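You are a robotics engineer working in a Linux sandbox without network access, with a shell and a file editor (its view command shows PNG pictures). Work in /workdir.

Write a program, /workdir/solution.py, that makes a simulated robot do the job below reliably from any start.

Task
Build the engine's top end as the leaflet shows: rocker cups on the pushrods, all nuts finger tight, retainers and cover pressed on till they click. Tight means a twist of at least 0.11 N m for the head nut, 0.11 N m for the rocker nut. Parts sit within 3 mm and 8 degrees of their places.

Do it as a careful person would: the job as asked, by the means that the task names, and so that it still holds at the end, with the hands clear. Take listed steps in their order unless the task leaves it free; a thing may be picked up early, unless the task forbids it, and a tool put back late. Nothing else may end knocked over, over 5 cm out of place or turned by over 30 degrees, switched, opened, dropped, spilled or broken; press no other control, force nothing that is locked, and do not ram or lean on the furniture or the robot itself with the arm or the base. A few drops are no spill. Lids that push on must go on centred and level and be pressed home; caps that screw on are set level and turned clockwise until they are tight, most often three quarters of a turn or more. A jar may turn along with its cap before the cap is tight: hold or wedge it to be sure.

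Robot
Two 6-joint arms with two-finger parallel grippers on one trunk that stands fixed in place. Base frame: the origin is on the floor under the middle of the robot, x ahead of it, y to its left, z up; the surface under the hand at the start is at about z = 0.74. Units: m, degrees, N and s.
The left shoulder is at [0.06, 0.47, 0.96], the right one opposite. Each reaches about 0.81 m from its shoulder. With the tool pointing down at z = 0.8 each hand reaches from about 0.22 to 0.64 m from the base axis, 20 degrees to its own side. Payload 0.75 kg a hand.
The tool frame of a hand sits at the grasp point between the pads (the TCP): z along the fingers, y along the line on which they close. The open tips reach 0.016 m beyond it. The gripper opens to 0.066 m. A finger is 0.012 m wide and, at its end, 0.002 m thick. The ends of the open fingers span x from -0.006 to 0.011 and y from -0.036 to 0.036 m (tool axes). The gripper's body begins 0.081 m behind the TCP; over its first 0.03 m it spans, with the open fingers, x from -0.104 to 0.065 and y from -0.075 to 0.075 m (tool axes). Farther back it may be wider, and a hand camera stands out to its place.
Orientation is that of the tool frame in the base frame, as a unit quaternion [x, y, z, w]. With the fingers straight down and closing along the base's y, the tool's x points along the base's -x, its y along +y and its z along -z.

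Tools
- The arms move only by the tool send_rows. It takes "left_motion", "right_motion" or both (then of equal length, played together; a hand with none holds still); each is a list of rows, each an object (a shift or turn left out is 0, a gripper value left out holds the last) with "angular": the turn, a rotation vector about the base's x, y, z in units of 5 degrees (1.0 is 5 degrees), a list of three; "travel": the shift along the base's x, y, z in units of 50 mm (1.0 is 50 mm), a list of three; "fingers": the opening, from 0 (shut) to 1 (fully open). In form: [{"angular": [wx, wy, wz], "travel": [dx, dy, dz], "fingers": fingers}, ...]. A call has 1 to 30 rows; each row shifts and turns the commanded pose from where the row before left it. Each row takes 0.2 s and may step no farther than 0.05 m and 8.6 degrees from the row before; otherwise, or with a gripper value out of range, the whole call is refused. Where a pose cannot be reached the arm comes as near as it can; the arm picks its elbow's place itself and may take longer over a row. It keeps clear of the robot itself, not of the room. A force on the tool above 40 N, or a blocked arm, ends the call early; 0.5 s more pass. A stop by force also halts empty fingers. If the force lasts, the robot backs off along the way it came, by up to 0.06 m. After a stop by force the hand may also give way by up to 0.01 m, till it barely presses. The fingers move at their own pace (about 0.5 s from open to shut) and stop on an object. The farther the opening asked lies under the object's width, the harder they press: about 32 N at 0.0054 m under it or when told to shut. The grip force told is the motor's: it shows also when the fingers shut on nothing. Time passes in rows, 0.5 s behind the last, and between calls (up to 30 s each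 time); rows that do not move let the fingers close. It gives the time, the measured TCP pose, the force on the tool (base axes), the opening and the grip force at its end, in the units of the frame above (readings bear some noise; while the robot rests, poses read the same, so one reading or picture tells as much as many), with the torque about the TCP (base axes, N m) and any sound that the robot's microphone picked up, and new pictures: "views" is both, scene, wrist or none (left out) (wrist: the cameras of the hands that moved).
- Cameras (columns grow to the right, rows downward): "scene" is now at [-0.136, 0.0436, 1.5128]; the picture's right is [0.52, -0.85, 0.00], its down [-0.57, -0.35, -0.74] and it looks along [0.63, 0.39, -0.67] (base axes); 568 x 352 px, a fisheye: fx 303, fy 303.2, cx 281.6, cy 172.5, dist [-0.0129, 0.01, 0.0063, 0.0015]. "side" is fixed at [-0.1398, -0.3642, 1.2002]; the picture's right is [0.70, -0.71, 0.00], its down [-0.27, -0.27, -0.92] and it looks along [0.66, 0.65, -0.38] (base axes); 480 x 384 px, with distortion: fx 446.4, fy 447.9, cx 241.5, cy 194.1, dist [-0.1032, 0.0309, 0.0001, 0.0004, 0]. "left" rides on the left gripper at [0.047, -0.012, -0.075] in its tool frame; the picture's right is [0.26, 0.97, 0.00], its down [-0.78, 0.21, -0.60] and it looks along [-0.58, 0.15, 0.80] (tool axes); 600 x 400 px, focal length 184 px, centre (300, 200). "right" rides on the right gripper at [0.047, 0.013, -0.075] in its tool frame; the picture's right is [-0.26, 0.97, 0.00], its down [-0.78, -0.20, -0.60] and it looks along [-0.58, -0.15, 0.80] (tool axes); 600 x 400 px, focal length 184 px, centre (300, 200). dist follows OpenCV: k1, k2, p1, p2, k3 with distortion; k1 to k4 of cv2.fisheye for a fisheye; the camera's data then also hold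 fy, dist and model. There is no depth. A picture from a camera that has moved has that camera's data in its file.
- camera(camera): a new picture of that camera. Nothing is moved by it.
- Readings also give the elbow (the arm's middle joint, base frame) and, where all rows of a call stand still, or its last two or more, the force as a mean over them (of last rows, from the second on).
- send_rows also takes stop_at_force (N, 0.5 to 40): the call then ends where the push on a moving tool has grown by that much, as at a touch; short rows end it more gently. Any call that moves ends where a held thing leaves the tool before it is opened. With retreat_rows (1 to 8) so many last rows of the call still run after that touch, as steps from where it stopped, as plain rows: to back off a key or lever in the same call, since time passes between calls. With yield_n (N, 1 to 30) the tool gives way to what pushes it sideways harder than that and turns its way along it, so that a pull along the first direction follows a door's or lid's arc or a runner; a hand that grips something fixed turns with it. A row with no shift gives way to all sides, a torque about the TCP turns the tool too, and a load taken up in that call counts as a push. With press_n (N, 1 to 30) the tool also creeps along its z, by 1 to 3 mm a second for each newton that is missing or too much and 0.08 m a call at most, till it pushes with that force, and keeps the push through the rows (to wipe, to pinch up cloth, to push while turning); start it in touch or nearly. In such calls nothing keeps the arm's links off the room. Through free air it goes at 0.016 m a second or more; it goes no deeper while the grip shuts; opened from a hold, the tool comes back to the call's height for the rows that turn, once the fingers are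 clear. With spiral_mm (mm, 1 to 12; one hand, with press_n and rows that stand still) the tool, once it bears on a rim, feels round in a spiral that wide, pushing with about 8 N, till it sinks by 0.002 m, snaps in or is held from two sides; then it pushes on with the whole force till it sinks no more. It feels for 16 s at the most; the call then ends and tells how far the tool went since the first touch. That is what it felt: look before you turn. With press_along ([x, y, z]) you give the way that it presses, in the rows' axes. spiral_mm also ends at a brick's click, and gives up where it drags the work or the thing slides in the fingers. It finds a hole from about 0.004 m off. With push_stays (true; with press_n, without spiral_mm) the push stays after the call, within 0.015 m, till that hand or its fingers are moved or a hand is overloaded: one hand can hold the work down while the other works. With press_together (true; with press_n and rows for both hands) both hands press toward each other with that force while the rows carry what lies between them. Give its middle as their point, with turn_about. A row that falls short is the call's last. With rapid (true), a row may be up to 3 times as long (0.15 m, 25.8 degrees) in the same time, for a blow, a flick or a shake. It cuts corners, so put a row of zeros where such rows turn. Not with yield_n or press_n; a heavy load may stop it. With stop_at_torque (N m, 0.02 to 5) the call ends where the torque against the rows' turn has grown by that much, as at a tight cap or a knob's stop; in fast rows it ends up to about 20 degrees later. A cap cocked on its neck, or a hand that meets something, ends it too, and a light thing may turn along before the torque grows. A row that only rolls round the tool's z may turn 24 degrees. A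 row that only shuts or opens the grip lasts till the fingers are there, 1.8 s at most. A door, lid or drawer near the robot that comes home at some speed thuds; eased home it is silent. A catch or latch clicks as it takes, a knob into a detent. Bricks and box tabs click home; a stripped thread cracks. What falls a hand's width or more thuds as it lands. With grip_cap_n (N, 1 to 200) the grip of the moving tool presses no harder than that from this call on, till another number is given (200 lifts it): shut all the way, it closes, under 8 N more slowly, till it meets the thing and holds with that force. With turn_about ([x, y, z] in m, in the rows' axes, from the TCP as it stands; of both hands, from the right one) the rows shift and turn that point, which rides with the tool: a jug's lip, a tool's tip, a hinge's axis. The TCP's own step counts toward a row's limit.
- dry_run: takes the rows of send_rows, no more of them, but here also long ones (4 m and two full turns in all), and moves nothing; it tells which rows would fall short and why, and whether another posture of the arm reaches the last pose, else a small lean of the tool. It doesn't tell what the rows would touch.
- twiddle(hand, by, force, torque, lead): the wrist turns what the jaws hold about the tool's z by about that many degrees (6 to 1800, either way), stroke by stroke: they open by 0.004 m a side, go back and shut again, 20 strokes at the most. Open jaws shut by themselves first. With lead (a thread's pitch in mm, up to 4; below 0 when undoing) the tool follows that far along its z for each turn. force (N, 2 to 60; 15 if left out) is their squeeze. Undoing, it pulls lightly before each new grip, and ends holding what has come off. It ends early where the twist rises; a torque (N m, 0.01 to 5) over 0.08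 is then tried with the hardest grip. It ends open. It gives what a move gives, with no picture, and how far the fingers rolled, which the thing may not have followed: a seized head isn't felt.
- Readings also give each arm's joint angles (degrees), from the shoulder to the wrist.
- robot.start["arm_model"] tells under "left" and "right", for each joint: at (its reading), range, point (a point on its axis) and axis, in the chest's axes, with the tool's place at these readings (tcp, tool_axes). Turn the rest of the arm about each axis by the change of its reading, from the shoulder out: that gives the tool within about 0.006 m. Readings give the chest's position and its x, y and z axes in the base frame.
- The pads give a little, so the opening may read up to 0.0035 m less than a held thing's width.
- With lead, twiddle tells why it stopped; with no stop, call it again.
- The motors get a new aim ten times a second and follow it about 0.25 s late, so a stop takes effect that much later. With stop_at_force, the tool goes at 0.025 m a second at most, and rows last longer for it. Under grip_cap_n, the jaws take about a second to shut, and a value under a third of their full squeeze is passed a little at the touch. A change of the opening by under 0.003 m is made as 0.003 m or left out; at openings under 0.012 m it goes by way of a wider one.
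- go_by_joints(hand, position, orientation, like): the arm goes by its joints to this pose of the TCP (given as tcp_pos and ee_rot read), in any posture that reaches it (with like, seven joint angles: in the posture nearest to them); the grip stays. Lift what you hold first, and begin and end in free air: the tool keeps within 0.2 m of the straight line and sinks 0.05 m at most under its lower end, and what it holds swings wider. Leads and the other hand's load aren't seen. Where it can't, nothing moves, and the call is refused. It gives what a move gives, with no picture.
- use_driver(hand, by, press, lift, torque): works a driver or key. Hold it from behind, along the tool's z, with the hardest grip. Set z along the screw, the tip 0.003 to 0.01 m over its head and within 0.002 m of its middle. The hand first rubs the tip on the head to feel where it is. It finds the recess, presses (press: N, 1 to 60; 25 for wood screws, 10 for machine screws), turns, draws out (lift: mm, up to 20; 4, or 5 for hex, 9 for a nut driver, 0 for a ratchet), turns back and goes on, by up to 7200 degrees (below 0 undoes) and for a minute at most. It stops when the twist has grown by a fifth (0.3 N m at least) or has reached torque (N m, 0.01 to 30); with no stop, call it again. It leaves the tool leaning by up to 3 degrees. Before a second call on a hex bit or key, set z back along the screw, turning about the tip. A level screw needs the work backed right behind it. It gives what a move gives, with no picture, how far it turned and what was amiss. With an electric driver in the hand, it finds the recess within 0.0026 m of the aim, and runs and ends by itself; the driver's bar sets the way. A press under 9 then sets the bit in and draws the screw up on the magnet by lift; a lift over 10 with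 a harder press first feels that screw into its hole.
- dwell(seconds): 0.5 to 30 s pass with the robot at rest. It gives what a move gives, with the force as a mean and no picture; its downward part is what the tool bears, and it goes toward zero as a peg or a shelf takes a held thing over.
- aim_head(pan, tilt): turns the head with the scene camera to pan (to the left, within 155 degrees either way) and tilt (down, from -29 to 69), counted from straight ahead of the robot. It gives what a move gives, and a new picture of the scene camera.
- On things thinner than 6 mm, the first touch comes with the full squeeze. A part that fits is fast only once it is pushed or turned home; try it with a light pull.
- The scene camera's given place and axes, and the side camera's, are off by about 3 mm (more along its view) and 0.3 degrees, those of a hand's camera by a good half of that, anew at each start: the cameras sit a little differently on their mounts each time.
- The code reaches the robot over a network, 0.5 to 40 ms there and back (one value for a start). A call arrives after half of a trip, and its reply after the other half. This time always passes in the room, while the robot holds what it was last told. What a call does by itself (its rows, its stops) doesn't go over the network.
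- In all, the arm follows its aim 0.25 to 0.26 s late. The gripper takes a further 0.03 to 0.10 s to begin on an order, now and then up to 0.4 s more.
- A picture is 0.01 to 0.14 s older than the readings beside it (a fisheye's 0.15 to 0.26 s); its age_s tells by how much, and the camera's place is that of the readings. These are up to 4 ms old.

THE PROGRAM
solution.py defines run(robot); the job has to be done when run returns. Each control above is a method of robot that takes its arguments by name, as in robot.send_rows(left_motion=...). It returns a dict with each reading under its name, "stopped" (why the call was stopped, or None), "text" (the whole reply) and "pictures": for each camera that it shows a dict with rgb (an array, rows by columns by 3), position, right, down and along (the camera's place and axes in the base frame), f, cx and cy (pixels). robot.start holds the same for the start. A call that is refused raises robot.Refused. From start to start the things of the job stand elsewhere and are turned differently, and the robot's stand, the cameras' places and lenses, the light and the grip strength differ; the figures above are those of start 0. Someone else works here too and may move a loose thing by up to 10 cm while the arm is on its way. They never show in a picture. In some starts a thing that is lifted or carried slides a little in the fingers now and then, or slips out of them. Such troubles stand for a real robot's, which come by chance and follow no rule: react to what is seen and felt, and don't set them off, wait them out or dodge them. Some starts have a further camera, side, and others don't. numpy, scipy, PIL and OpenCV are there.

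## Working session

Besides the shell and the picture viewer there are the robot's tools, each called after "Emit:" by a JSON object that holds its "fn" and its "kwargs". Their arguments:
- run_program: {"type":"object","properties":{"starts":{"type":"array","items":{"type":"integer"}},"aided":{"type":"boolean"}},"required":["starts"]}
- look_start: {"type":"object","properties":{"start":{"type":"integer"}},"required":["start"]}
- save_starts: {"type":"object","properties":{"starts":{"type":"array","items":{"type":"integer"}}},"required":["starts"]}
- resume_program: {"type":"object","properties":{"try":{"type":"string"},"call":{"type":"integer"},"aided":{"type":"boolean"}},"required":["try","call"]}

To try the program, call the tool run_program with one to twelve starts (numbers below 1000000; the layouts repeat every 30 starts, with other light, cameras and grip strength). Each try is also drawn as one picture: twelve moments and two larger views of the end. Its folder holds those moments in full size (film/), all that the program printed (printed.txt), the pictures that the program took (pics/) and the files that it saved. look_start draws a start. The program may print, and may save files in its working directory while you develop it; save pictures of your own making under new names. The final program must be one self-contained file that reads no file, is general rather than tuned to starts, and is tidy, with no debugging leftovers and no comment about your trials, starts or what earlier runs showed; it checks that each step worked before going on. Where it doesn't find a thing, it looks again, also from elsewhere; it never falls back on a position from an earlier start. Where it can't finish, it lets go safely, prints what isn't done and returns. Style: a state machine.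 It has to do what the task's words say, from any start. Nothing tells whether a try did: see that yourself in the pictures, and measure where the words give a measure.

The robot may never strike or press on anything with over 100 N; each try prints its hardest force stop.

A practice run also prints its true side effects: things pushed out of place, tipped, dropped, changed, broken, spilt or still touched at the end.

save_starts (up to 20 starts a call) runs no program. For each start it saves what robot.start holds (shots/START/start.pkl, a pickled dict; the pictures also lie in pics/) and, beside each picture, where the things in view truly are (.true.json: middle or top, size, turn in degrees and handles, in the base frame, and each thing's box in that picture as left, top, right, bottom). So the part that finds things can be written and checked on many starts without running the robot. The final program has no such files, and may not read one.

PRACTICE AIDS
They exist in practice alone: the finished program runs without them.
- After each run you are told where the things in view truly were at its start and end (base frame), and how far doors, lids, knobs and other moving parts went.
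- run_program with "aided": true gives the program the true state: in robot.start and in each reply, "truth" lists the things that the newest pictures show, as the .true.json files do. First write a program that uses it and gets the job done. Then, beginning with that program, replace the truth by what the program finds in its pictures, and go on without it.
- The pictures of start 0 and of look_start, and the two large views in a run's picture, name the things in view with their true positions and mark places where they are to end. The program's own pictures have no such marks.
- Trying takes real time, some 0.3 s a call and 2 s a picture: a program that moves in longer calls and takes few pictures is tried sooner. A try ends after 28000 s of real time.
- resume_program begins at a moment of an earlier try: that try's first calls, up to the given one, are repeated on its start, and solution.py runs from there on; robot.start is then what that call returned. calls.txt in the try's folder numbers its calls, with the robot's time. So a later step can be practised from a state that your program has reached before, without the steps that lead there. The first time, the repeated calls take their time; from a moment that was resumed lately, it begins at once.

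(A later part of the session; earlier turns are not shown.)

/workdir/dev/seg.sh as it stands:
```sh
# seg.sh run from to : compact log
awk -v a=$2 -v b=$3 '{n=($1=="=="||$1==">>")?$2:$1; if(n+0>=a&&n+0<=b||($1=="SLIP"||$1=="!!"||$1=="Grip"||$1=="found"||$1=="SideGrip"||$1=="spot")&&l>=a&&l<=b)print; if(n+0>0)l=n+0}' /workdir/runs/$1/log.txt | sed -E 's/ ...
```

Emit:
{"fn": "run_program", "kwargs": {"starts": [110,111,112,113,114,115,116,117,118,119,120,121], "aided": true}}

```text
start 110: the program ran to its end; ended at 1304 s after 549 calls; force stops 0; side effects: none; picture: runs/058_start110/film.png
truly, at the start (base frame, m): locating dowel middle [0.49, 0.157, 0.76], turned -102.0 degrees; locating dowel middle [0.48, 0.108, 0.76], turned -102.0 degrees; copper head gasket middle [0.324, 0.546, 0.755], turned -93.0 degrees; cylinder head middle [0.494, 0.545, 0.784], turned -107.0 degrees; valve spring middle [0.432, 0.17, 0.761], turned -102.0 degrees; engine pushrod middle [0.465, 0.04, 0.805], turned -102.0 degrees; rocker arm middle [0.381, 0.068, 0.757], turned -102.0 degrees; valve spring middle [0.421, 0.121, 0.761], turned -102.0 degrees; engine pushrod middle [0.453, -0.014, 0.805], turned -102.0 degrees; rocker arm middle [0.371, 0.024, 0.757], turned -102.0 degrees; head nut middle [0.315, 0.195, 0.761], turned -102.0 degrees; head nut middle [0.302, 0.138, 0.761], turned -102.0 degrees; head nut middle [0.29, 0.082, 0.761], turned -102.0 degrees; head nut middle [0.278, 0.025, 0.761], turned -102.0 degrees; spring retainer middle [0.373, 0.182, 0.754], turned -102.0 degrees; rocker nut middle [0.39, -0.023, 0.757], turned -102.0 degrees
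truly, at the end (base frame, m): locating dowel middle [0.445, 0.394, 0.824], turned -80.0 degrees; locating dowel middle [0.445, 0.286, 0.824], turned -60.0 degrees; copper head gasket middle [0.456, 0.34, 0.823], turned -90.0 degrees; cylinder head middle [0.451, 0.34, 0.868], turned -90.0 degrees; valve spring middle [0.432, 0.361, 0.871], turned -100.0 degrees; engine pushrod middle [0.482, 0.361, 0.841], turned -61.0 degrees; rocker arm middle [0.457, 0.361, 0.9], turned -91.0 degrees; valve spring middle [0.431, 0.319, 0.871], turned -71.0 degrees; engine pushrod middle [0.482, 0.319, 0.841], turned -60.0 degrees; rocker arm middle [0.456, 0.319, 0.9], turned -90.0 degrees; head nut middle [0.412, 0.394, 0.865], turned -87.0 degrees; head nut middle [0.498, 0.286, 0.865], turned -92.0 degrees; head nut middle [0.412, 0.286, 0.865], turned -111.0 degrees; head nut middle [0.498, 0.394, 0.865], turned -84.0 degrees; spring retainer middle [0.431, 0.361, 0.886], turned -86.0 degrees; rocker nut middle [0.455, 0.319, 0.912], turned -100.0 degrees
The top end is built.

start 111: the program ran to its end; ended at 1315 s after 566 calls; force stops 1, the hardest at 40 N; side effects: none; picture: runs/058_start111/film.png
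truly, at the start (base frame, m): locating dowel middle [0.5, 0.175, 0.76], turned -92.0 degrees; locating dowel middle [0.498, 0.125, 0.76], turned -92.0 degrees; copper head gasket middle [0.319, 0.517, 0.755], turned -104.0 degrees; cylinder head middle [0.471, 0.555, 0.784], turned -90.0 degrees; valve spring middle [0.44, 0.177, 0.761], turned -92.0 degrees; engine pushrod middle [0.495, 0.055, 0.805], turned -92.0 degrees; rocker arm middle [0.408, 0.068, 0.757], turned -92.0 degrees; valve spring middle [0.438, 0.127, 0.761], turned -92.0 degrees; engine pushrod middle [0.493, 0.0, 0.805], turned -92.0 degrees; rocker arm middle [0.406, 0.023, 0.757], turned -92.0 degrees; head nut middle [0.32, 0.182, 0.761], turned -92.0 degrees; head nut middle [0.318, 0.124, 0.761], turned -92.0 degrees; head nut middle [0.316, 0.066, 0.761], turned -92.0 degrees; head nut middle [0.314, 0.008, 0.761], turned -92.0 degrees; spring retainer middle [0.38, 0.179, 0.754], turned -92.0 degrees; rocker nut middle [0.433, -0.02, 0.757], turned -92.0 degrees
truly, at the end (base frame, m): locating dowel middle [0.445, 0.394, 0.824], turned -79.0 degrees; locating dowel middle [0.445, 0.286, 0.824], turned -51.0 degrees; copper head gasket middle [0.455, 0.339, 0.823], turned -90.0 degrees; cylinder head middle [0.451, 0.34, 0.868], turned -90.0 degrees; valve spring middle [0.431, 0.361, 0.871], turned -100.0 degrees; engine pushrod middle [0.48, 0.361, 0.841], turned -49.0 degrees; rocker arm middle [0.457, 0.36, 0.9], turned -91.0 degrees; valve spring middle [0.431, 0.318, 0.871], turned -47.0 degrees; engine pushrod middle [0.481, 0.319, 0.841], turned -50.0 degrees; rocker arm middle [0.456, 0.319, 0.9], turned -91.0 degrees; head nut middle [0.412, 0.394, 0.865], turned -97.0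 degrees; head nut middle [0.498, 0.286, 0.865], turned -90.0 degrees; head nut middle [0.412, 0.286, 0.865], turned -111.0 degrees; head nut middle [0.498, 0.394, 0.865], turned -88.0 degrees; spring retainer middle [0.431, 0.361, 0.886], turned -94.0 degrees; rocker nut middle [0.455, 0.318, 0.912], turned -117.0 degrees
The top end is built.

start 112: the program ran to its end; ended at 1383 s after 577 calls; force stops 0; side effects: none; picture: runs/058_start112/film.png
truly, at the start (base frame, m): locating dowel middle [0.493, 0.161, 0.76], turned -63.0 degrees; locating dowel middle [0.516, 0.117, 0.76], turned -63.0 degrees; copper head gasket middle [0.326, 0.478, 0.755], turned -117.0 degrees; cylinder head middle [0.517, 0.503, 0.784], turned -94.0 degrees; valve spring middle [0.44, 0.134, 0.761], turned -63.0 degrees; engine pushrod middle [0.548, 0.055, 0.805], turned -63.0 degrees; rocker arm middle [0.465, 0.023, 0.757], turned -63.0 degrees; valve spring middle [0.463, 0.09, 0.761], turned -63.0 degrees; engine pushrod middle [0.573, 0.006, 0.805], turned -63.0 degrees; rocker arm middle [0.485, -0.017, 0.757], turned -63.0 degrees; head nut middle [0.333, 0.079, 0.761], turned -63.0 degrees; head nut middle [0.359, 0.028, 0.761], turned -63.0 degrees; head nut middle [0.386, -0.024, 0.761], turned -63.0 degrees; head nut middle [0.412, -0.076, 0.761], turned -63.0 degrees; spring retainer middle [0.386, 0.107, 0.754], turned -63.0 degrees; rocker nut middle [0.53, -0.041, 0.757], turned -63.0 degrees
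truly, at the end (base frame, m): locating dowel middle [0.445, 0.394, 0.824], turned -60.0 degrees; locating dowel middle [0.445, 0.286, 0.824], turned -31.0 degrees; copper head gasket middle [0.455, 0.34, 0.823], turned -90.0 degrees; cylinder head middle [0.452, 0.339, 0.868], turned -90.0 degrees; valve spring middle [0.433, 0.36, 0.871], turned -41.0 degrees; engine pushrod middle [0.482, 0.36, 0.841], turned -32.0 degrees; rocker arm middle [0.457, 0.36, 0.9], turned -91.0 degrees; valve spring middle [0.432, 0.318, 0.871], turned -40.0 degrees; engine pushrod middle [0.482, 0.319, 0.841], turned -161.0 degrees; rocker arm middle [0.457, 0.318, 0.9], turned -90.0 degrees; head nut middle [0.412, 0.394, 0.865], turned -31.0 degrees; head nut middle [0.498, 0.286, 0.865], turned -30.0 degrees; head nut middle [0.412, 0.286, 0.865], turned -52.0 degrees; head nut middle [0.498, 0.394, 0.865], turned -17.0 degrees; spring retainer middle [0.432, 0.36, 0.886], turned -5.0 degrees; rocker nut middle [0.456, 0.318, 0.912], turned -17.0 degrees
The top end is built.

start 113: the program ran to its end; ended at 1493 s after 655 calls; force stops 0; side effects: none; picture: runs/058_start113/film.png
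truly, at the start (base frame, m): locating dowel middle [0.512, 0.185, 0.76], turned -83.0 degrees; locating dowel middle [0.518, 0.135, 0.76], turned -83.0 degrees; copper head gasket middle [0.374, 0.55, 0.755], turned -67.0 degrees; cylinder head middle [0.6, 0.523, 0.784], turned -91.0 degrees; valve spring middle [0.452, 0.177, 0.761], turned -83.0 degrees; engine pushrod middle [0.526, 0.065, 0.805], turned -83.0 degrees; rocker arm middle [0.437, 0.065, 0.757], turned -83.0 degrees; valve spring middle [0.458, 0.128, 0.761], turned -83.0 degrees; engine pushrod middle [0.532, 0.011, 0.805], turned -83.0 degrees; rocker arm middle [0.442, 0.02, 0.757], turned -83.0 degrees; head nut middle [0.333, 0.163, 0.761], turned -83.0 degrees; head nut middle [0.34, 0.106, 0.761], turned -83.0 degrees; head nut middle [0.347, 0.048, 0.761], turned -83.0 degrees; head nut middle [0.354, -0.009, 0.761], turned -83.0 degrees; spring retainer middle [0.393, 0.17, 0.754], turned -83.0 degrees; rocker nut middle [0.475, -0.018, 0.757], turned -83.0 degrees
truly, at the end (base frame, m): locating dowel middle [0.495, 0.394, 0.824], turned -71.0 degrees; locating dowel middle [0.495, 0.286, 0.824], turned -36.0 degrees; copper head gasket middle [0.504, 0.34, 0.823], turned -90.0 degrees; cylinder head middle [0.502, 0.341, 0.868], turned -90.0 degrees; valve spring middle [0.481, 0.362, 0.871], turned -79.0 degrees; engine pushrod middle [0.531, 0.362, 0.841], turned -54.0 degrees; rocker arm middle [0.507, 0.362, 0.9], turned -90.0 degrees; valve spring middle [0.482, 0.319, 0.871], turned -48.0 degrees; engine pushrod middle [0.531, 0.319, 0.841], turned -39.0 degrees; rocker arm middle [0.507, 0.32, 0.9], turned -91.0 degrees; head nut middle [0.462, 0.394, 0.865], turned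 -88.0 degrees; head nut middle [0.548, 0.286, 0.865], turned -33.0 degrees; head nut middle [0.462, 0.286, 0.865], turned -53.0 degrees; head nut middle [0.548, 0.394, 0.865], turned -25.0 degrees; spring retainer middle [0.482, 0.362, 0.886], turned -50.0 degrees; rocker nut middle [0.506, 0.32, 0.912], turned -102.0 degrees
carry: the gasket has left the fingers
DROP gasket at 52 t 125.2 [371.1 547.9 879.1] [  3.   -1.8 -67.5] home [372.6 551.  754.2] [ -0.    0.1 -67.4] [([0.379, 0.558, 0.755], [0.124, 0.104, 0.002], -62.0)]
carry: the rocker has left the fingers
DROP rocker at 467 t 1069.2 [435.2  59.4 881.5] [ -0.4  -0.8 -83.1] home [430.2  64.  752.5] [ -0.2  -0.1 -83.9] [([0.441, 0.063, 0.757], [0.016, 0.064, 0.015], -82.0), ([0.442, 0.021, 0.757], [0.016, 0.064, 0.015], -83.0)]
The top end is built.

start 114: the program ran to its end; ended at 1485 s after 616 calls; force stops 0; side effects: none; picture: runs/058_start114/film.png
truly, at the start (base frame, m): locating dowel middle [0.569, 0.081, 0.76], turned -119.0 degrees; locating dowel middle [0.545, 0.038, 0.76], turned -119.0 degrees; copper head gasket middle [0.315, 0.583, 0.755], turned -75.0 degrees; cylinder head middle [0.511, 0.574, 0.784], turned -66.0 degrees; valve spring middle [0.517, 0.11, 0.761], turned -119.0 degrees; engine pushrod middle [0.511, -0.024, 0.805], turned -119.0 degrees; rocker arm middle [0.439, 0.028, 0.757], turned -119.0 degrees; valve spring middle [0.493, 0.067, 0.761], turned -119.0 degrees; engine pushrod middle [0.484, -0.072, 0.805], turned -119.0 degrees; rocker arm middle [0.417, -0.011, 0.757], turned -119.0 degrees; head nut middle [0.412, 0.169, 0.761], turned -119.0 degrees; head nut middle [0.384, 0.118, 0.761], turned -119.0 degrees; head nut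 middle [0.356, 0.068, 0.761], turned -119.0 degrees; head nut middle [0.327, 0.017, 0.761], turned -119.0 degrees; spring retainer middle [0.464, 0.14, 0.754], turned -119.0 degrees; rocker nut middle [0.421, -0.062, 0.757], turned -119.0 degrees
truly, at the end (base frame, m): locating dowel middle [0.445, 0.394, 0.824], turned -90.0 degrees; locating dowel middle [0.445, 0.286, 0.824], turned -73.0 degrees; copper head gasket middle [0.455, 0.34, 0.823], turned -90.0 degrees; cylinder head middle [0.45, 0.339, 0.868], turned -90.0 degrees; valve spring middle [0.431, 0.36, 0.871], turned -100.0 degrees; engine pushrod middle [0.48, 0.36, 0.841], turned -74.0 degrees; rocker arm middle [0.455, 0.36, 0.9], turned -91.0 degrees; valve spring middle [0.431, 0.318, 0.871], turned -71.0 degrees; engine pushrod middle [0.48, 0.319, 0.841], turned -73.0 degrees; rocker arm middle [0.456, 0.317, 0.9], turned -89.0 degrees; head nut middle [0.412, 0.394, 0.865], turned -152.0 degrees; head nut middle [0.498, 0.286, 0.865], turned 147.0 degrees; head nut middle [0.412, 0.286, 0.865], turned -107.0 degrees; head nut middle [0.498, 0.394, 0.865], turned -90.0 degrees; spring retainer middle [0.43, 0.36, 0.886], turned -74.0 degrees; rocker nut middle [0.454, 0.318, 0.912], turned -103.0 degrees
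carry: the head nut has left the fingers
DROP head nut at 129 t 334.8 [382.9 126.5 882.5] [   0.4   -0.1 -117.5] home [372.8 116.  750.7] [  -0.1   -0.2 -119.9] [([0.412, 0.394, 0.865], [0.017, 0.017, 0.022], -152.0), ([0.362, 0.142, 0.757], [0.017, 0.017, 0.022], -139.0), ([0.354, 0.068, 0.761], [0.017, 0.017, 0.022], -119.0), ([0.326, 0.017, 0.761], [0.017, 0.017, 0.022], -119.0), ([0.42, -0.061, 0.757], [0.016, 0.014, 0.014], -119.0)]
regrip: the head nut has left the fingers
DROP head nut at 142 t 366.7 [360.7 137.2 963.8] [  75.  -106.  -115.3] home [372.8 116.  750.7] [  -0.1   -0.2 -119.9] [([0.412, 0.394, 0.865], [0.017, 0.017, 0.022], -152.0), ([0.463, 0.228, 0.747], [0.017, 0.017, 0.022], -124.0), ([0.355, 0.067, 0.761], [0.017, 0.017, 0.022], -119.0), ([0.327, 0.016, 0.761], [0.017, 0.017, 0.022], -119.0), ([0.421, -0.062, 0.757], [0.016, 0.014, 0.014], -119.0)]
The top end is built.

start 115: the program ran to its end; ended at 1455 s after 635 calls; force stops 0; side effects: none; picture: runs/058_start115/film.png
truly, at the start (base frame, m): locating dowel middle [0.554, 0.15, 0.76], turned -88.0 degrees; locating dowel middle [0.556, 0.1, 0.76], turned -88.0 degrees; copper head gasket middle [0.417, 0.518, 0.755], turned -60.0 degrees; cylinder head middle [0.576, 0.526, 0.784], turned -86.0 degrees; valve spring middle [0.494, 0.147, 0.761], turned -88.0 degrees; engine pushrod middle [0.558, 0.03, 0.805], turned -88.0 degrees; rocker arm middle [0.47, 0.036, 0.757], turned -88.0 degrees; valve spring middle [0.496, 0.097, 0.761], turned -88.0 degrees; engine pushrod middle [0.561, -0.025, 0.805], turned -88.0 degrees; rocker arm middle [0.472, -0.009, 0.757], turned -88.0 degrees; head nut middle [0.374, 0.143, 0.761], turned -88.0 degrees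; head nut middle [0.376, 0.085, 0.761], turned -88.0 degrees; head nut middle [0.378, 0.027, 0.761], turned -88.0 degrees; head nut middle [0.381, -0.031, 0.761], turned -88.0 degrees; spring retainer middle [0.434, 0.145, 0.754], turned -88.0 degrees; rocker nut middle [0.501, -0.049, 0.757], turned -88.0 degrees
truly, at the end (base frame, m): locating dowel middle [0.495, 0.394, 0.824], turned -60.0 degrees; locating dowel middle [0.495, 0.286, 0.824], turned -57.0 degrees; copper head gasket middle [0.505, 0.34, 0.823], turned -90.0 degrees; cylinder head middle [0.502, 0.341, 0.868], turned -90.0 degrees; valve spring middle [0.483, 0.362, 0.871], turned -50.0 degrees; engine pushrod middle [0.532, 0.361, 0.841], turned -51.0 degrees; rocker arm middle [0.507, 0.361, 0.9], turned -91.0 degrees; valve spring middle [0.482, 0.319, 0.871], turned -60.0 degrees; engine pushrod middle [0.532, 0.32, 0.841], turned -159.0 degrees; rocker arm middle [0.507, 0.32, 0.9], turned -91.0 degrees; head nut middle [0.462, 0.394, 0.865], turned -91.0 degrees; head nut middle [0.548, 0.286, 0.865], turned -93.0 degrees; head nut middle [0.462, 0.286, 0.865], turned -116.0 degrees; head nut middle [0.548, 0.394, 0.865], turned -29.0 degrees; spring retainer middle [0.482, 0.362, 0.886], turned -70.0 degrees; rocker nut middle [0.506, 0.32, 0.912], turned -100.0 degrees
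The top end is built.

start 116: the program ran to its end; ended at 1777 s after 742 calls; force stops 0; side effects: wj valve cover on the floor; picture: runs/058_start116/film.png
truly, at the start (base frame, m): locating dowel middle [0.464, 0.19, 0.76], turned -64.0 degrees; locating dowel middle [0.487, 0.145, 0.76], turned -64.0 degrees; copper head gasket middle [0.317, 0.504, 0.755], turned -110.0 degrees; cylinder head middle [0.504, 0.586, 0.784], turned -94.0 degrees; valve spring middle [0.411, 0.163, 0.761], turned -64.0 degrees; engine pushrod middle [0.517, 0.082, 0.805], turned -64.0 degrees; rocker arm middle [0.434, 0.052, 0.757], turned -64.0 degrees; valve spring middle [0.433, 0.118, 0.761], turned -64.0 degrees; engine pushrod middle [0.542, 0.033, 0.805], turned -64.0 degrees; rocker arm middle [0.454, 0.012, 0.757], turned -64.0 degrees; head nut middle [0.303, 0.11, 0.761], turned -64.0 degrees; head nut middle [0.329, 0.058, 0.761], turned -64.0 degrees; head nut middle [0.354, 0.006, 0.761], turned -64.0 degrees; head nut middle [0.38, -0.046, 0.761], turned -64.0 degrees; spring retainer middle [0.357, 0.137, 0.754], turned -64.0 degrees; rocker nut middle [0.498, -0.014, 0.757], turned -64.0 degrees
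truly, at the end (base frame, m): locating dowel middle [0.445, 0.394, 0.824], turned -63.0 degrees; locating dowel middle [0.445, 0.286, 0.824], turned -40.0 degrees; copper head gasket middle [0.456, 0.34, 0.823], turned -90.0 degrees; cylinder head middle [0.452, 0.339, 0.868], turned -90.0 degrees; valve spring middle [0.433, 0.36, 0.871], turned -47.0 degrees; engine pushrod middle [0.482, 0.36, 0.841], turned -34.0 degrees; rocker arm middle [0.458, 0.36, 0.9], turned -91.0 degrees; valve spring middle [0.433, 0.318, 0.871], turned -31.0 degrees; engine pushrod middle [0.481, 0.318, 0.841], turned -34.0 degrees; rocker arm middle [0.458, 0.318, 0.9], turned -91.0 degrees; head nut middle [0.412, 0.394, 0.865], turned -33.0 degrees; head nut middle [0.498, 0.286, 0.865], turned -33.0 degrees; head nut middle [0.412, 0.286, 0.865], turned -56.0 degrees; head nut middle [0.498, 0.394, 0.865], turned -46.0 degrees; spring retainer middle [0.432, 0.36, 0.886], turned -13.0 degrees; rocker nut middle [0.456, 0.318, 0.912], turned -41.0 degrees
carry: the head has left the fingers
DROP head at 66 t 167.7 [522.6 591.4 893. ] [  2.5  -1.6 -93.6] home [510.  587.1 739.2] [  0.   -0.1 -93.8] [([0.51, 0.587, 0.784], [0.138, 0.124, 0.089], -94.0)]
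carry: the cover has left the fingers
DROP cover at 612 t 1433.4 [360.8 651.2 944.6] [  -0.9   -0.2 -125. ] home [356.3 659.3 738.8] [   0.1    0.2 -125.6] []
search: the cover is nowhere to be seen
search: the cover is nowhere to be seen
search: the cover is nowhere to be seen
search: the cover is nowhere to be seen
search: the cover is nowhere to be seen
search: the cover is nowhere to be seen
search: the cover is nowhere to be seen
Not done: cover

start 117: the program ran to its end; ended at 1339 s after 561 calls; force stops 0; side effects: none; picture: runs/058_start117/film.png
truly, at the start (base frame, m): locating dowel middle [0.528, 0.184, 0.76], turned -92.0 degrees; locating dowel middle [0.526, 0.134, 0.76], turned -92.0 degrees; copper head gasket middle [0.308, 0.519, 0.755], turned -108.0 degrees; cylinder head middle [0.53, 0.575, 0.784], turned -82.0 degrees; valve spring middle [0.468, 0.186, 0.761], turned -92.0 degrees; engine pushrod middle [0.524, 0.064, 0.805], turned -92.0 degrees; rocker arm middle [0.436, 0.077, 0.757], turned -92.0 degrees; valve spring middle [0.466, 0.136, 0.761], turned -92.0 degrees; engine pushrod middle [0.522, 0.01, 0.805], turned -92.0 degrees; rocker arm middle [0.434, 0.032, 0.757], turned -92.0 degrees; head nut middle [0.348, 0.19, 0.761], turned -92.0 degrees; head nut middle [0.346, 0.132, 0.761], turned -92.0 degrees; head nut middle [0.344, 0.074, 0.761], turned -92.0 degrees; head nut middle [0.342, 0.016, 0.761], turned -92.0 degrees; spring retainer middle [0.408, 0.188, 0.754], turned -92.0 degrees; rocker nut middle [0.461, -0.011, 0.757], turned -92.0 degrees
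truly, at the end (base frame, m): locating dowel middle [0.445, 0.394, 0.824], turned -70.0 degrees; locating dowel middle [0.445, 0.286, 0.824], turned -53.0 degrees; copper head gasket middle [0.455, 0.34, 0.823], turned -90.0 degrees; cylinder head middle [0.451, 0.339, 0.868], turned -90.0 degrees; valve spring middle [0.431, 0.36, 0.871], turned -19.0 degrees; engine pushrod middle [0.481, 0.36, 0.841], turned -59.0 degrees; rocker arm middle [0.456, 0.36, 0.9], turned -90.0 degrees; valve spring middle [0.431, 0.317, 0.871], turned -70.0 degrees; engine pushrod middle [0.482, 0.318, 0.841], turned -39.0 degrees; rocker arm middle [0.457, 0.318, 0.9], turned -91.0 degrees; head nut middle [0.412, 0.394, 0.865], turned -90.0 degrees; head nut middle [0.498, 0.286, 0.865], turned -92.0 degrees; head nut middle [0.412, 0.286, 0.865], turned -116.0 degrees; head nut middle [0.498, 0.394, 0.865], turned -89.0 degrees; spring retainer middle [0.431, 0.36, 0.886], turned -17.0 degrees; rocker nut middle [0.455, 0.318, 0.912], turned -100.0 degrees
The top end is built.

start 118: the program ran to its end; ended at 1403 s after 618 calls; force stops 0; side effects: none; picture: runs/058_start118/film.png
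truly, at the start (base frame, m): locating dowel middle [0.571, 0.106, 0.76], turned -114.0 degrees; locating dowel middle [0.55, 0.061, 0.76], turned -114.0 degrees; copper head gasket middle [0.307, 0.458, 0.755], turned -85.0 degrees; cylinder head middle [0.537, 0.531, 0.784], turned -74.0 degrees; valve spring middle [0.516, 0.131, 0.761], turned -114.0 degrees; engine pushrod middle [0.522, -0.003, 0.805], turned -114.0 degrees; rocker arm middle [0.445, 0.042, 0.757], turned -114.0 degrees; valve spring middle [0.496, 0.085, 0.761], turned -114.0 degrees; engine pushrod middle [0.5, -0.053, 0.805], turned -114.0 degrees; rocker arm middle [0.427, 0.001, 0.757], turned -114.0 degrees; head nut middle [0.406, 0.18, 0.761], turned -114.0 degrees; head nut middle [0.383, 0.127, 0.761], turned -114.0 degrees; head nut middle [0.359, 0.074, 0.761], turned -114.0 degrees; head nut middle [0.336, 0.021, 0.761], turned -114.0 degrees; spring retainer middle [0.461, 0.155, 0.754], turned -114.0 degrees; rocker nut middle [0.436, -0.049, 0.757], turned -114.0 degrees
truly, at the end (base frame, m): locating dowel middle [0.445, 0.394, 0.824], turned -91.0 degrees; locating dowel middle [0.445, 0.286, 0.824], turned -69.0 degrees; copper head gasket middle [0.455, 0.339, 0.823], turned -90.0 degrees; cylinder head middle [0.452, 0.339, 0.868], turned -90.0 degrees; valve spring middle [0.431, 0.36, 0.871], turned -89.0 degrees; engine pushrod middle [0.481, 0.361, 0.841], turned -65.0 degrees; rocker arm middle [0.458, 0.36, 0.9], turned -91.0 degrees; valve spring middle [0.431, 0.318, 0.871], turned -81.0 degrees; engine pushrod middle [0.481, 0.319, 0.841], turned -56.0 degrees; rocker arm middle [0.457, 0.319, 0.9], turned -90.0 degrees; head nut middle [0.412, 0.394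, 0.865], turned -31.0 degrees; head nut middle [0.498, 0.286, 0.865], turned -91.0 degrees; head nut middle [0.412, 0.286, 0.865], turned -112.0 degrees; head nut middle [0.498, 0.394, 0.865], turned -86.0 degrees; spring retainer middle [0.432, 0.36, 0.886], turned -89.0 degrees; rocker nut middle [0.456, 0.318, 0.912], turned -100.0 degrees
The top end is built.

start 119: the program ran to its end; ended at 1353 s after 574 calls; force stops 0; side effects: none; picture: runs/058_start119/film.png
truly, at the start (base frame, m): locating dowel middle [0.567, 0.103, 0.76], turned -116.0 degrees; locating dowel middle [0.544, 0.058, 0.76], turned -116.0 degrees; copper head gasket middle [0.306, 0.553, 0.755], turned -100.0 degrees; cylinder head middle [0.537, 0.537, 0.784], turned -96.0 degrees; valve spring middle [0.513, 0.13, 0.761], turned -116.0 degrees; engine pushrod middle [0.513, -0.004, 0.805], turned -116.0 degrees; rocker arm middle [0.439, 0.044, 0.757], turned -116.0 degrees; valve spring middle [0.491, 0.085, 0.761], turned -116.0 degrees; engine pushrod middle [0.489, -0.054, 0.805], turned -116.0 degrees; rocker arm middle [0.419, 0.003, 0.757], turned -116.0 degrees; head nut middle [0.405, 0.183, 0.761], turned -116.0 degrees; head nut middle [0.38, 0.131, 0.761], turned -116.0 degrees; head nut middle [0.354, 0.079, 0.761], turned -116.0 degrees; head nut middle [0.328, 0.027, 0.761], turned -116.0 degrees; spring retainer middle [0.459, 0.156, 0.754], turned -116.0 degrees; rocker nut middle [0.426, -0.047, 0.757], turned -116.0 degrees
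truly, at the end (base frame, m): locating dowel middle [0.445, 0.394, 0.824], turned -94.0 degrees; locating dowel middle [0.445, 0.286, 0.824], turned -71.0 degrees; copper head gasket middle [0.454, 0.339, 0.823], turned -90.0 degrees; cylinder head middle [0.451, 0.341, 0.868], turned -90.0 degrees; valve spring middle [0.432, 0.362, 0.871], turned -89.0 degrees; engine pushrod middle [0.482, 0.361, 0.841], turned -71.0 degrees; rocker arm middle [0.457, 0.362, 0.9], turned -91.0 degrees; valve spring middle [0.432, 0.319, 0.871], turned -71.0 degrees; engine pushrod middle [0.482, 0.32, 0.841], turned -70.0 degrees; rocker arm middle [0.457, 0.32, 0.9], turned -90.0 degrees; head nut middle [0.412, 0.394, 0.865], turned -148.0 degrees; head nut middle [0.498, 0.286, 0.865], turned -102.0 degrees; head nut middle [0.412, 0.286, 0.865], turned -107.0 degrees; head nut middle [0.498, 0.394, 0.865], turned -86.0 degrees; spring retainer middle [0.431, 0.362, 0.886], turned -99.0 degrees; rocker nut middle [0.455, 0.32, 0.912], turned -99.0 degrees
The top end is built.

start 120: the program ran to its end; ended at 1404 s after 586 calls; force stops 0; side effects: none; picture: runs/058_start120/film.png
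truly, at the start (base frame, m): copper head gasket middle [0.355, 0.532, 0.755], turned -76.0 degrees; cylinder head middle [0.53, 0.536, 0.784], turned -76.0 degrees; valve spring middle [0.51, 0.11, 0.761], turned -111.0 degrees; engine pushrod middle [0.522, -0.023, 0.805], turned -111.0 degrees; rocker arm middle [0.444, 0.018, 0.757], turned -111.0 degrees; valve spring middle [0.492, 0.064, 0.761], turned -111.0 degrees; engine pushrod middle [0.503, -0.075, 0.805], turned -111.0 degrees; rocker arm middle [0.427, -0.024, 0.757], turned -111.0 degrees; head nut middle [0.398, 0.153, 0.761], turned -111.0 degrees; head nut middle [0.377, 0.099, 0.761], turned -111.0 degrees; head nut middle [0.356, 0.045, 0.761], turned -111.0 degrees; head nut middle [0.335, -0.009, 0.761], turned -111.0 degrees; spring retainer middle [0.454, 0.132, 0.754], turned -111.0 degrees; rocker nut middle [0.439, -0.074, 0.757], turned -111.0 degrees; spring retainer middle [0.436, 0.085, 0.754], turned -111.0 degrees; rocker nut middle [0.383, -0.052, 0.757], turned -111.0 degrees
truly, at the end (base frame, m): locating dowel middle [0.445, 0.286, 0.824], turned -67.0 degrees; copper head gasket middle [0.456, 0.34, 0.823], turned -91.0 degrees; cylinder head middle [0.451, 0.339, 0.868], turned -90.0 degrees; valve spring middle [0.432, 0.36, 0.871], turned -87.0 degrees; engine pushrod middle [0.481, 0.36, 0.841], turned -58.0 degrees; rocker arm middle [0.456, 0.36, 0.9], turned -91.0 degrees; valve spring middle [0.431, 0.318, 0.871], turned -83.0 degrees; engine pushrod middle [0.481, 0.319, 0.841], turned 163.0 degrees; rocker arm middle [0.456, 0.318, 0.9], turned -91.0 degrees; head nut middle [0.412, 0.394, 0.865], turned -90.0 degrees; head nut middle [0.498, 0.286, 0.865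], turned -89.0 degrees; head nut middle [0.412, 0.286, 0.865], turned -112.0 degrees; head nut middle [0.498, 0.394, 0.865], turned -86.0 degrees; spring retainer middle [0.431, 0.36, 0.886], turned -89.0 degrees; rocker nut middle [0.455, 0.318, 0.912], turned -101.0 degrees; spring retainer middle [0.431, 0.318, 0.886], turned -83.0 degrees
approach: there is no way to grip the head as it seems to lie
The top end is built.

start 121: the program ran to its end; ended at 1435 s after 615 calls; force stops 0; side effects: none; picture: runs/058_start121/film.png
truly, at the start (base frame, m): locating dowel middle [0.554, 0.022, 0.76], turned -116.0 degrees; copper head gasket middle [0.357, 0.589, 0.755], turned -86.0 degrees; cylinder head middle [0.526, 0.54, 0.784], turned -101.0 degrees; valve spring middle [0.522, 0.093, 0.761], turned -116.0 degrees; engine pushrod middle [0.523, -0.041, 0.805], turned -116.0 degrees; rocker arm middle [0.448, 0.007, 0.757], turned -116.0 degrees; valve spring middle [0.5, 0.048, 0.761], turned -116.0 degrees; engine pushrod middle [0.499, -0.09, 0.805], turned -116.0 degrees; rocker arm middle [0.428, -0.034, 0.757], turned -116.0 degrees; head nut middle [0.414, 0.146, 0.761], turned -116.0 degrees; head nut middle [0.389, 0.094, 0.761], turned -116.0 degrees; head nut middle [0.363, 0.042, 0.761], turned -116.0 degrees; head nut middle [0.338, -0.01, 0.761], turned -116.0 degrees; spring retainer middle [0.468, 0.12, 0.754], turned -116.0 degrees; rocker nut middle [0.435, -0.084, 0.757], turned -116.0 degrees; spring retainer middle [0.446, 0.075, 0.754], turned -116.0 degrees
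truly, at the end (base frame, m): locating dowel middle [0.445, 0.286, 0.824], turned -70.0 degrees; copper head gasket middle [0.455, 0.339, 0.823], turned -90.0 degrees; cylinder head middle [0.451, 0.339, 0.868], turned -90.0 degrees; valve spring middle [0.431, 0.36, 0.871], turned -90.0 degrees; engine pushrod middle [0.481, 0.361, 0.841], turned 159.0 degrees; rocker arm middle [0.456, 0.361, 0.9], turned -91.0 degrees; valve spring middle [0.431, 0.318, 0.871], turned -73.0 degrees; engine pushrod middle [0.481, 0.319, 0.841], turned 161.0 degrees; rocker arm middle [0.455, 0.318, 0.9], turned -91.0 degrees; head nut middle [0.412, 0.394, 0.865], turned -89.0 degrees; head nut middle [0.498, 0.286, 0.865], turned -93.0 degrees; head nut middle [0.412, 0.286, 0.865], turned -109.0 degrees; head nut middle [0.498, 0.394, 0.865], turned -88.0 degrees; spring retainer middle [0.431, 0.36, 0.886], turned -97.0 degrees; rocker nut middle [0.454, 0.318, 0.912], turned -117.0 degrees; spring retainer middle [0.43, 0.318, 0.886], turned -92.0 degrees
The top end is built.
```

View /workdir/runs/058_start116/film.png

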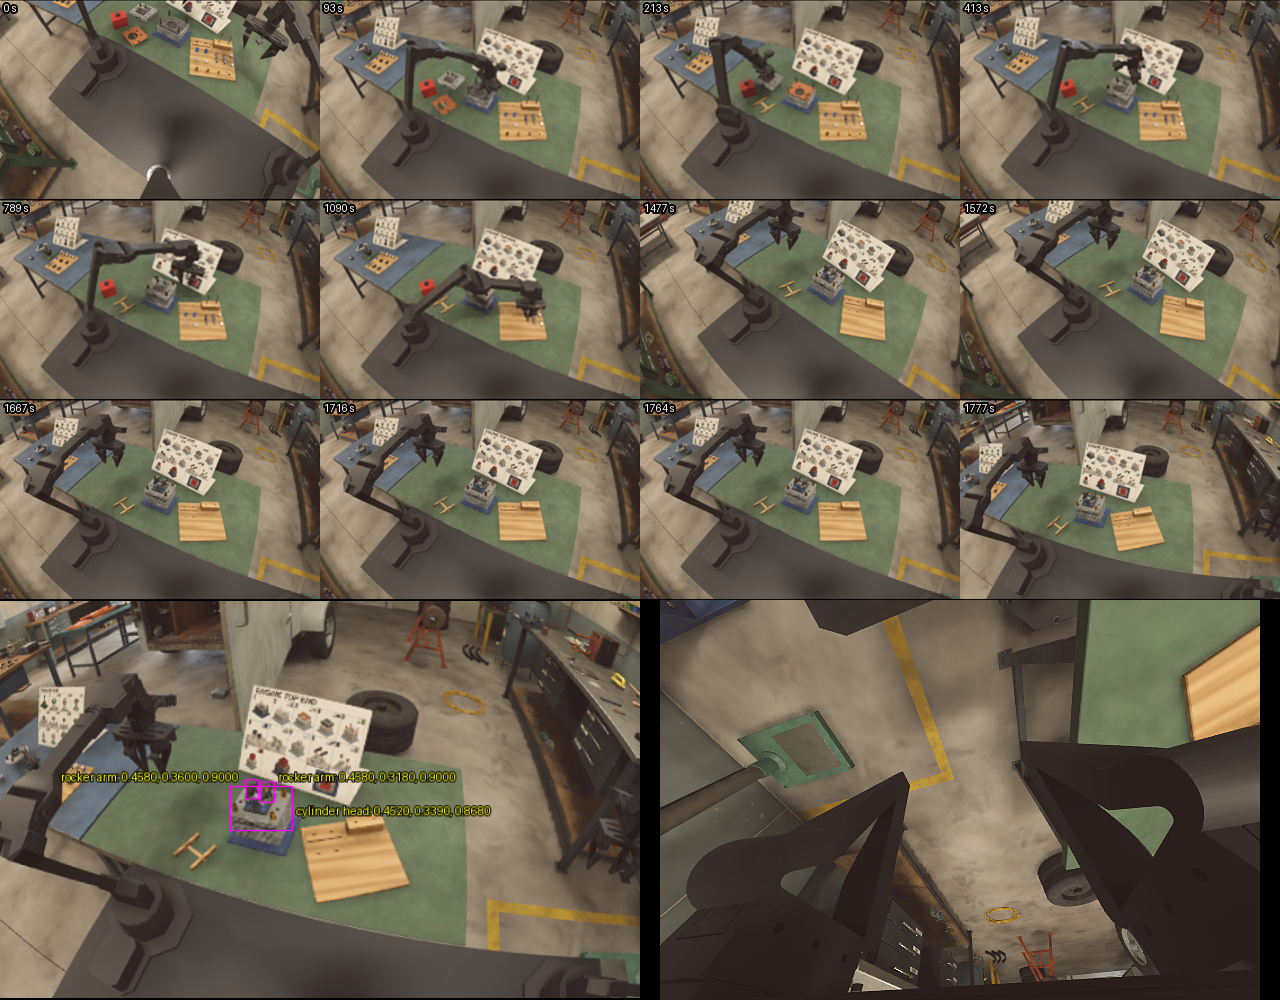

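```bash
cd /workdir; sh dev/seg.sh 058_start116 603 622 | cut -c1-200; cat src/h_hand.py; python3 dev/warn.py '058*' | cut -c1-200 | head -50
```

```text
 603 line F[0 0 -2] gap 23.2 head:0.64 rockern:0.73 OFF [-0. 0. 0.8] [-0. 0. 168.3]
== 603 check rocker nut left 2 tries 1
== 603 next rocker nut left 1 tries 1
== 603 approach cover left 1 tries 0
 605 travel F[1 1 1] gap 44.1 
 Grip yaw -12 tilt 0 rake 0 [-34. 9. 116. 4. 55. -45.] [356.2 659.3 738.8] [0.1 0.2 -125.6]
== 605 grasp cover left 1 tries 0
 606 line F[0 0 1] gap 44.1 
 607 line F[-1 2 5] gap 44.1 
 608 fingers F[0 1 8] gap 27.0 
== 608 lift cover left 1 tries 0
 609 line F[0 0 -4] gap 27.0 held [3.6 -0.3 90.8] 0 
== 609 carry cover left 1 tries 0
 >> 610 heard: thud, thud, thud | stopped in row 12 (left hand): the held thing left the tool
!! carry: the cover has left the fingers
!! DROP cover at 612 t 1433.4 [360.8 651.2 944.6] [-0.9 -0.2 -125. ] home [356.3 659.3 738.8] [0.1 0.2 -125.6] []
== 612 recover cover left 1 tries 1
 614 fingers F[0 1 0] gap 43.8 
 615 line F[-2 -2 -2] gap 43.8 head:0.65 
== 615 search cover left 1 tries 1
 616 travel F[0 1 2] gap 65.8 
 found 0.02 [356. 658.8 738.8] [1.3 0.7 55.9] lean 1 0s
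 617 travel F[-2 -1 -1] gap 65.8 
 found 0.02 [357.7 658.2 738.7] [0.1 -0.9 54.6] lean 1 0s
 619 travel F[4 2 0] gap 65.8 head:0.58 
 found 0.03 [355.5 659.3 738.7] [1. -2.2 56.9] lean 2 0s
 620 travel F[-4 -1 -1] gap 65.8 
 found 0.01 [356.3 659.4 738.8] [-0.1 -0.9 55.1] lean 1 0s
 621 travel F[-3 -3 -2] gap 65.8 
 found 0.01 [356.5 660.3 738.8] [0.5 -1.4 56.5] lean 1 0s
 622 travel F[2 2 1] gap 65.8 
 found 0.03 [356.2 659.6 738.7] [-0.4 -0.5 52.6] lean 1 0s
# ------------------------------------------------------------------ moving the hand among the things


class Trouble(Exception):
    """A step did not work out."""


class Room:
    """All that the hand may run into; in a tight corner, things may have to give by a few millimetres."""

    def __init__(self, world, without=(), give=0.0):
        self.give = give
        self.items = [(thing.kind, inverse(world.pose(thing)), norm(thing.kind.skin, axis=1).max())
                      for thing in world.things if thing.parent != HAND and thing not in without] + [(PLINTH, np.eye(4), math.inf)]

    def clearance(self, points, sizes=0.0, enough=30.0):
        sizes = np.broadcast_to(sizes, len(points))
        least = min(enough, (points[:, 2] - TABLE - sizes).min())
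        for kind, back, radius in self.items:
            local = carry(back, points)
            near = norm(local, axis=1) - sizes < radius + least
            if near.any():
                least = min(least, (kind.shape.distance(local[near]) - sizes[near]).min() + self.give)
        return least

    def floor(self, points):
        """The height of what lies uppermost at each of these places."""
        tops = [kind.shape.top(carry(back, points)) + inverse(back)[2, 3] for kind, back, _ in self.items if kind not in (LEAFLET, PLINTH)]
        return np.max(tops + [np.full(len(points), TABLE)], axis=0)

    def bears(self, kind, pose):
        """Whether a thing at pose rests on something and runs into nothing."""
        return self.clearance(carry(raised(pose, 3.5), kind.skin)) > -2.0 and self.clearance(carry(pose, kind.skin)) < 3.0


class Hand:
    """The left hand: it goes to true poses, and looks."""

    def __init__(self, robot):
        self.robot = robot
        self.arm = Arm(robot)
        self.world = World(self.arm.chain, robot.start)
        self.picture = None
        self.grip_gap = 0.0    # between the pads, when they shut on what they hold

    @property
    def held(self):
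        return next((thing for thing in self.world.things if thing.parent == HAND), None)

    def has_lost_hold(self):
        return self.held and self.arm.gap < self.grip_gap - 3.5

    def bear(self, weight):
        """A change of the payload bends the arm in a way that the readings do not show."""
        change = weight - self.arm.stiction.payload
        self.world.spread[OFFSETS, OFFSETS] += np.diag(np.radians([0.005, 0.03, 0.03, 0.06, 0.06, 0.02]) * change) ** 2
        self.arm.stiction.payload = weight

    def note(self, look):
        """Takes in the arm's newest reply."""
        self.world.arm_is_at(self.arm.q)
        if look:
            data = self.arm.reply.get("pictures", {}).get("left") or self.robot.camera(camera="left")["pictures"]["left"]
            self.picture = Picture(data)
            self.world.study(self.picture, self.arm.gap)

    def look(self):
        self.arm.reply.pop("pictures", None)
        self.note(True)

    def follow(self, path, opening=None, look=False, free=True):
        done = self.arm.follow(path, opening, look, free)
        if self.has_lost_hold():
            self.note(False)
            raise Trouble(f"the {self.held.kind.name} has left the fingers")
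        self.note(look)
        return done

    def fingers(self, opening, look=False, **options):
        self.arm.fingers(opening, look, **options)
        self.note(look)

    def line(self, goal, step=8.0, point=(0, 0, TIP), still=0.7, **options):
        """Goes straight to goal. Wrist joints that would turn by less than `still` degrees stay at rest, since they
        move in jerks; so does a wrist that cannot follow. The arm's big joints bring a point of the tool to its place."""
        world, now, start = self.world, self.arm.q, self.world.tool()
        change = difference(goal, start)
        count = int(max(norm(change[:3]) / step, norm(change[3:]) / (6 * DEG))) + 1
        poses, path = [nudged(start, share * change) for share in np.arange(1, count + 1) / count], [now]
        for pose in poses:
            q = world.solve(pose, path[-1])
            path.append(path[-1] if q is None else q)
        path = np.array(path[1:])
        resting = abs(path[-1] - now) < np.radians([0, 0, 0, still, still, still])
        path[:, resting] = now[resting]
        path = [world.brought(q, point, carry(pose, point)) for q, pose in zip(path, poses)]
        if any(q is None for q in path):
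            raise Trouble("a pose is out of reach")
        path = np.array(path)
        idle = abs(path - now).max(0) < 0.025 * DEG
        path[:, idle] = now[idle]
        return self.follow(path, **options)

    def home_in(self, goal, beside, above, tries=4, step=3.0, point=(0, 0, TIP), free=True):
        """Goes to a goal that each new picture corrects, till a point of the tool is near enough to its place."""
        for _ in range(tries):
            self.line(goal(), step, point, look=True, free=free)
            miss = carry(self.world.tool(), point) - carry(goal(), point)
            if norm(miss[:2]) < beside and abs(miss[2]) < above:
                return
            if free and miss[2] > above and self.arm.is_pressing():
                return

    def drawn_in(self, pose):
        """The pose, drawn toward the shoulder as far as it takes to reach it."""
        away = pose[:3, 3] - WRIST * pose[:3, 2] - self.world.chain.shoulder
        allowed = math.sqrt(max((REACH - 16) ** 2 - away[2] ** 2, 0))
        return frame(pose[:3, 3] - unit(away * (1, 1, 0)) * max(0.0, norm(away[:2]) - allowed), pose[:3, :3])

    def risen(self, pose, q, height):
        """The joint readings that far over a pose; where the wrist cannot follow, it stays as it is."""
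        if height < 1:
            return q
        pose = self.drawn_in(raised(pose, height))
        above = self.world.solve(pose, q)
        return above if above is not None and abs(above - q).max() < 70 * DEG else self.world.brought(q, (0, 0, 0), pose[:3, 3])

    def body(self, gaps):
        points, sizes = (np.concatenate(part) for part in zip(*[hand_points(gap) for gap in gaps]))
        if self.held:
            skin = carry(self.held.pose, self.held.kind.skin)
            points, sizes = np.r_[points, skin], np.r_[sizes, np.zeros(len(skin))]
        return points, sizes

    def travel(self, goal, opening=None, look=True):
        """Goes to goal over everything: up, across and down, no higher than it has to."""
        world, room = self.world, Room(self.world)
        start, first, last = world.tool(), self.arm.q, world.solve(goal)
        if last is None:
            raise Trouble("a pose is out of reach")
        points, sizes = self.body([self.arm.gap] if opening is None else np.linspace(self.arm.gap, opening, 3))

        def clearance(q):
            return room.clearance(carry(world.tool(q), points), sizes)

        ends, best = (clearance(first), clearance(last)), (-1e9, None)
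        low, high = sorted((start[2, 3], goal[2, 3]))
        for level in [low] + list(np.arange(high, max(high, TABLE + 340) + 1, 20)):
            corners = [first]
            for pose, q in ((start, first), (goal, last)):
                corners.append(self.risen(pose, q, level - pose[2, 3]))
            if any(q is None for q in corners):
                continue
            path, way = self.timed(corners + [last])
            wanted = np.minimum(18, np.minimum(ends[0] - 1.5 + 0.25 * way, ends[1] - 1.5 + 0.25 * (way[-1] - way)))
            spare = min(clearance(q) - need for q, need in zip(path, wanted))
            if spare > best[0]:
                best = spare, path
            if spare > 0:
                break
        if best[0] < -12 or not self.follow(best[1], opening, look):
            world.shunned.append(goal)
            raise Trouble("the arm's way is barred")

    def usable(self, stances, opening=None):
        room, (points, sizes) = Room(self.world), self.body([opening or self.arm.gap])
        stances = [tool for tool in stances if self.world.solve(tool) is not None and not self.world.shuns(tool)]
        return [tool for tool in stances if room.clearance(carry(tool, points), sizes) > 14]

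    def view(self, thing, stances, opening=None):
        """Goes to the one of these poses from which a thing is seen best, and looks."""
        stances, shapes = self.usable(stances, opening), self.world.shapes()
        if stances:
            self.travel(max(stances, key=lambda tool: self.world.length_in_view(self.picture, thing, shapes, tool)), opening)

    def timed(self, corners):
        """Rows through a list of joint angles, slow at the corners; and the way covered at each row."""
        path, way = [], [0.0]
        for a, b in zip(corners, corners[1:]):
            change = difference(self.world.chain.pose(b), self.world.chain.pose(a))
            length = max(norm(change[:3]), 4.0 * abs(b - a).max() / DEG)
            if length > 0.5:
                count = int(length / 24 + 2.2)
                shares = (1 - np.cos(np.arange(1, count + 1) * math.pi / count)) / 2
                path += [a + share * (b - a) for share in shares]
                way += list(way[-1] + shares * length)
        return (path, np.array(way[1:])) if path else ([corners[-1]], np.zeros(1))
held support
  dowel                  n  24 med 0.61 0.43 058/116@22 0.45 058/121@36 0.48 058/117@34
  gasket                 n  13 med 0.79 0.60 058/117@48 0.64 058/119@52 0.69 058/111@58
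  head                   n  13 med 0.55 0.17 058/112@71 0.50 058/118@86 0.51 058/113@90
  head nut               n  50 med 0.63 0.28 058/114@142 0.43 058/112@139 0.43 058/119@197
  spring                 n  24 med 0.56 0.47 058/116@342 0.49 058/120@316 0.50 058/121@337
  retainer               n  24 med 0.58 0.48 058/112@358 0.51 058/120@370 0.53 058/115@353
  pushrod                n  24 med 0.69 0.61 058/120@391 0.62 058/113@431 0.62 058/118@433
  rocker                 n  25 med 0.55 0.31 058/114@472 0.44 058/112@433 0.47 058/118@449
  rocker nut             n  24 med 0.75 0.56 058/117@425 0.59 058/112@504 0.60 058/112@444
  cover                  n  12 med 0.94 0.91 058/116@612 0.93 058/112@574 0.93 058/111@563
approach support
  dowel                  n  24 med 0.75 0.53 058/110@25 0.53 058/111@28 0.53 058/113@30
  gasket                 n  13 med 0.92 0.89 058/121@56 0.90 058/110@37 0.91 058/112@38
  head                   n  13 med 0.72 0.67 058/112@54 0.67 058/117@51 0.68 058/115@61
  head nut               n  60 med 0.72 0.02 058/115@190 0.04 058/121@95 0.46 058/114@149
  spring                 n  24 med 0.72 0.64 058/120@319 0.65 058/117@275 0.66 058/111@283
  retainer               n  24 med 0.84 0.76 058/111@316 0.76 058/113@383 0.77 058/111@334
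  pushrod                n  24 med 0.67 0.49 058/110@343 0.53 058/111@355 0.54 058/113@408
  rocker                 n  25 med 0.69 0.62 058/116@458 0.64 058/113@458 0.64 058/113@487
  rocker nut             n  42 med 0.68 0.57 058/112@447 0.57 058/119@505 0.59 058/117@487
  cover                  n  19 med 0.82 0.03 058/116@669 0.04 058/116@633 0.04 058/116@651
calls
  dowel                  n  24 med 14 27 058/121@11 22 058/118@31 20 058/118@11
  gasket                 n  12 med 16 29 058/113@44 20 058/115@40 18 058/116@38
  head                   n  12 med 21 34 058/116@56 23 058/120@62 22 058/121@72
  head nut               n  48 med 53 108 058/114@120 71 058/116@252 62 058/120@238
  spring                 n  24 med 18 25 058/113@331 23 058/121@316 22 058/118@304
  retainer               n  24 med 18 32 058/116@381 26 058/113@356 26 058/118@366
  pushrod                n  24 med 22 48 058/115@371 33 058/115@419 26 058/110@342
  rocker                 n  24 med 14 29 058/113@457 17 058/113@486 17 058/115@452
  rocker nut             n  24 med 60 67 058/115@541 65 058/117@470 65 058/121@525
  cover                  n  11 med 25 30 058/118@587 27 058/113@627 26 058/115@608
force
{'!! The top end is built.': 11, '!! carry: the gasket has left the fingers': 1, '!! DROP gasket': 1, '!! carry: the rocker has left the fingers': 1, '!! DROP rocker': 1, '!! carry: the head nut has l
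```

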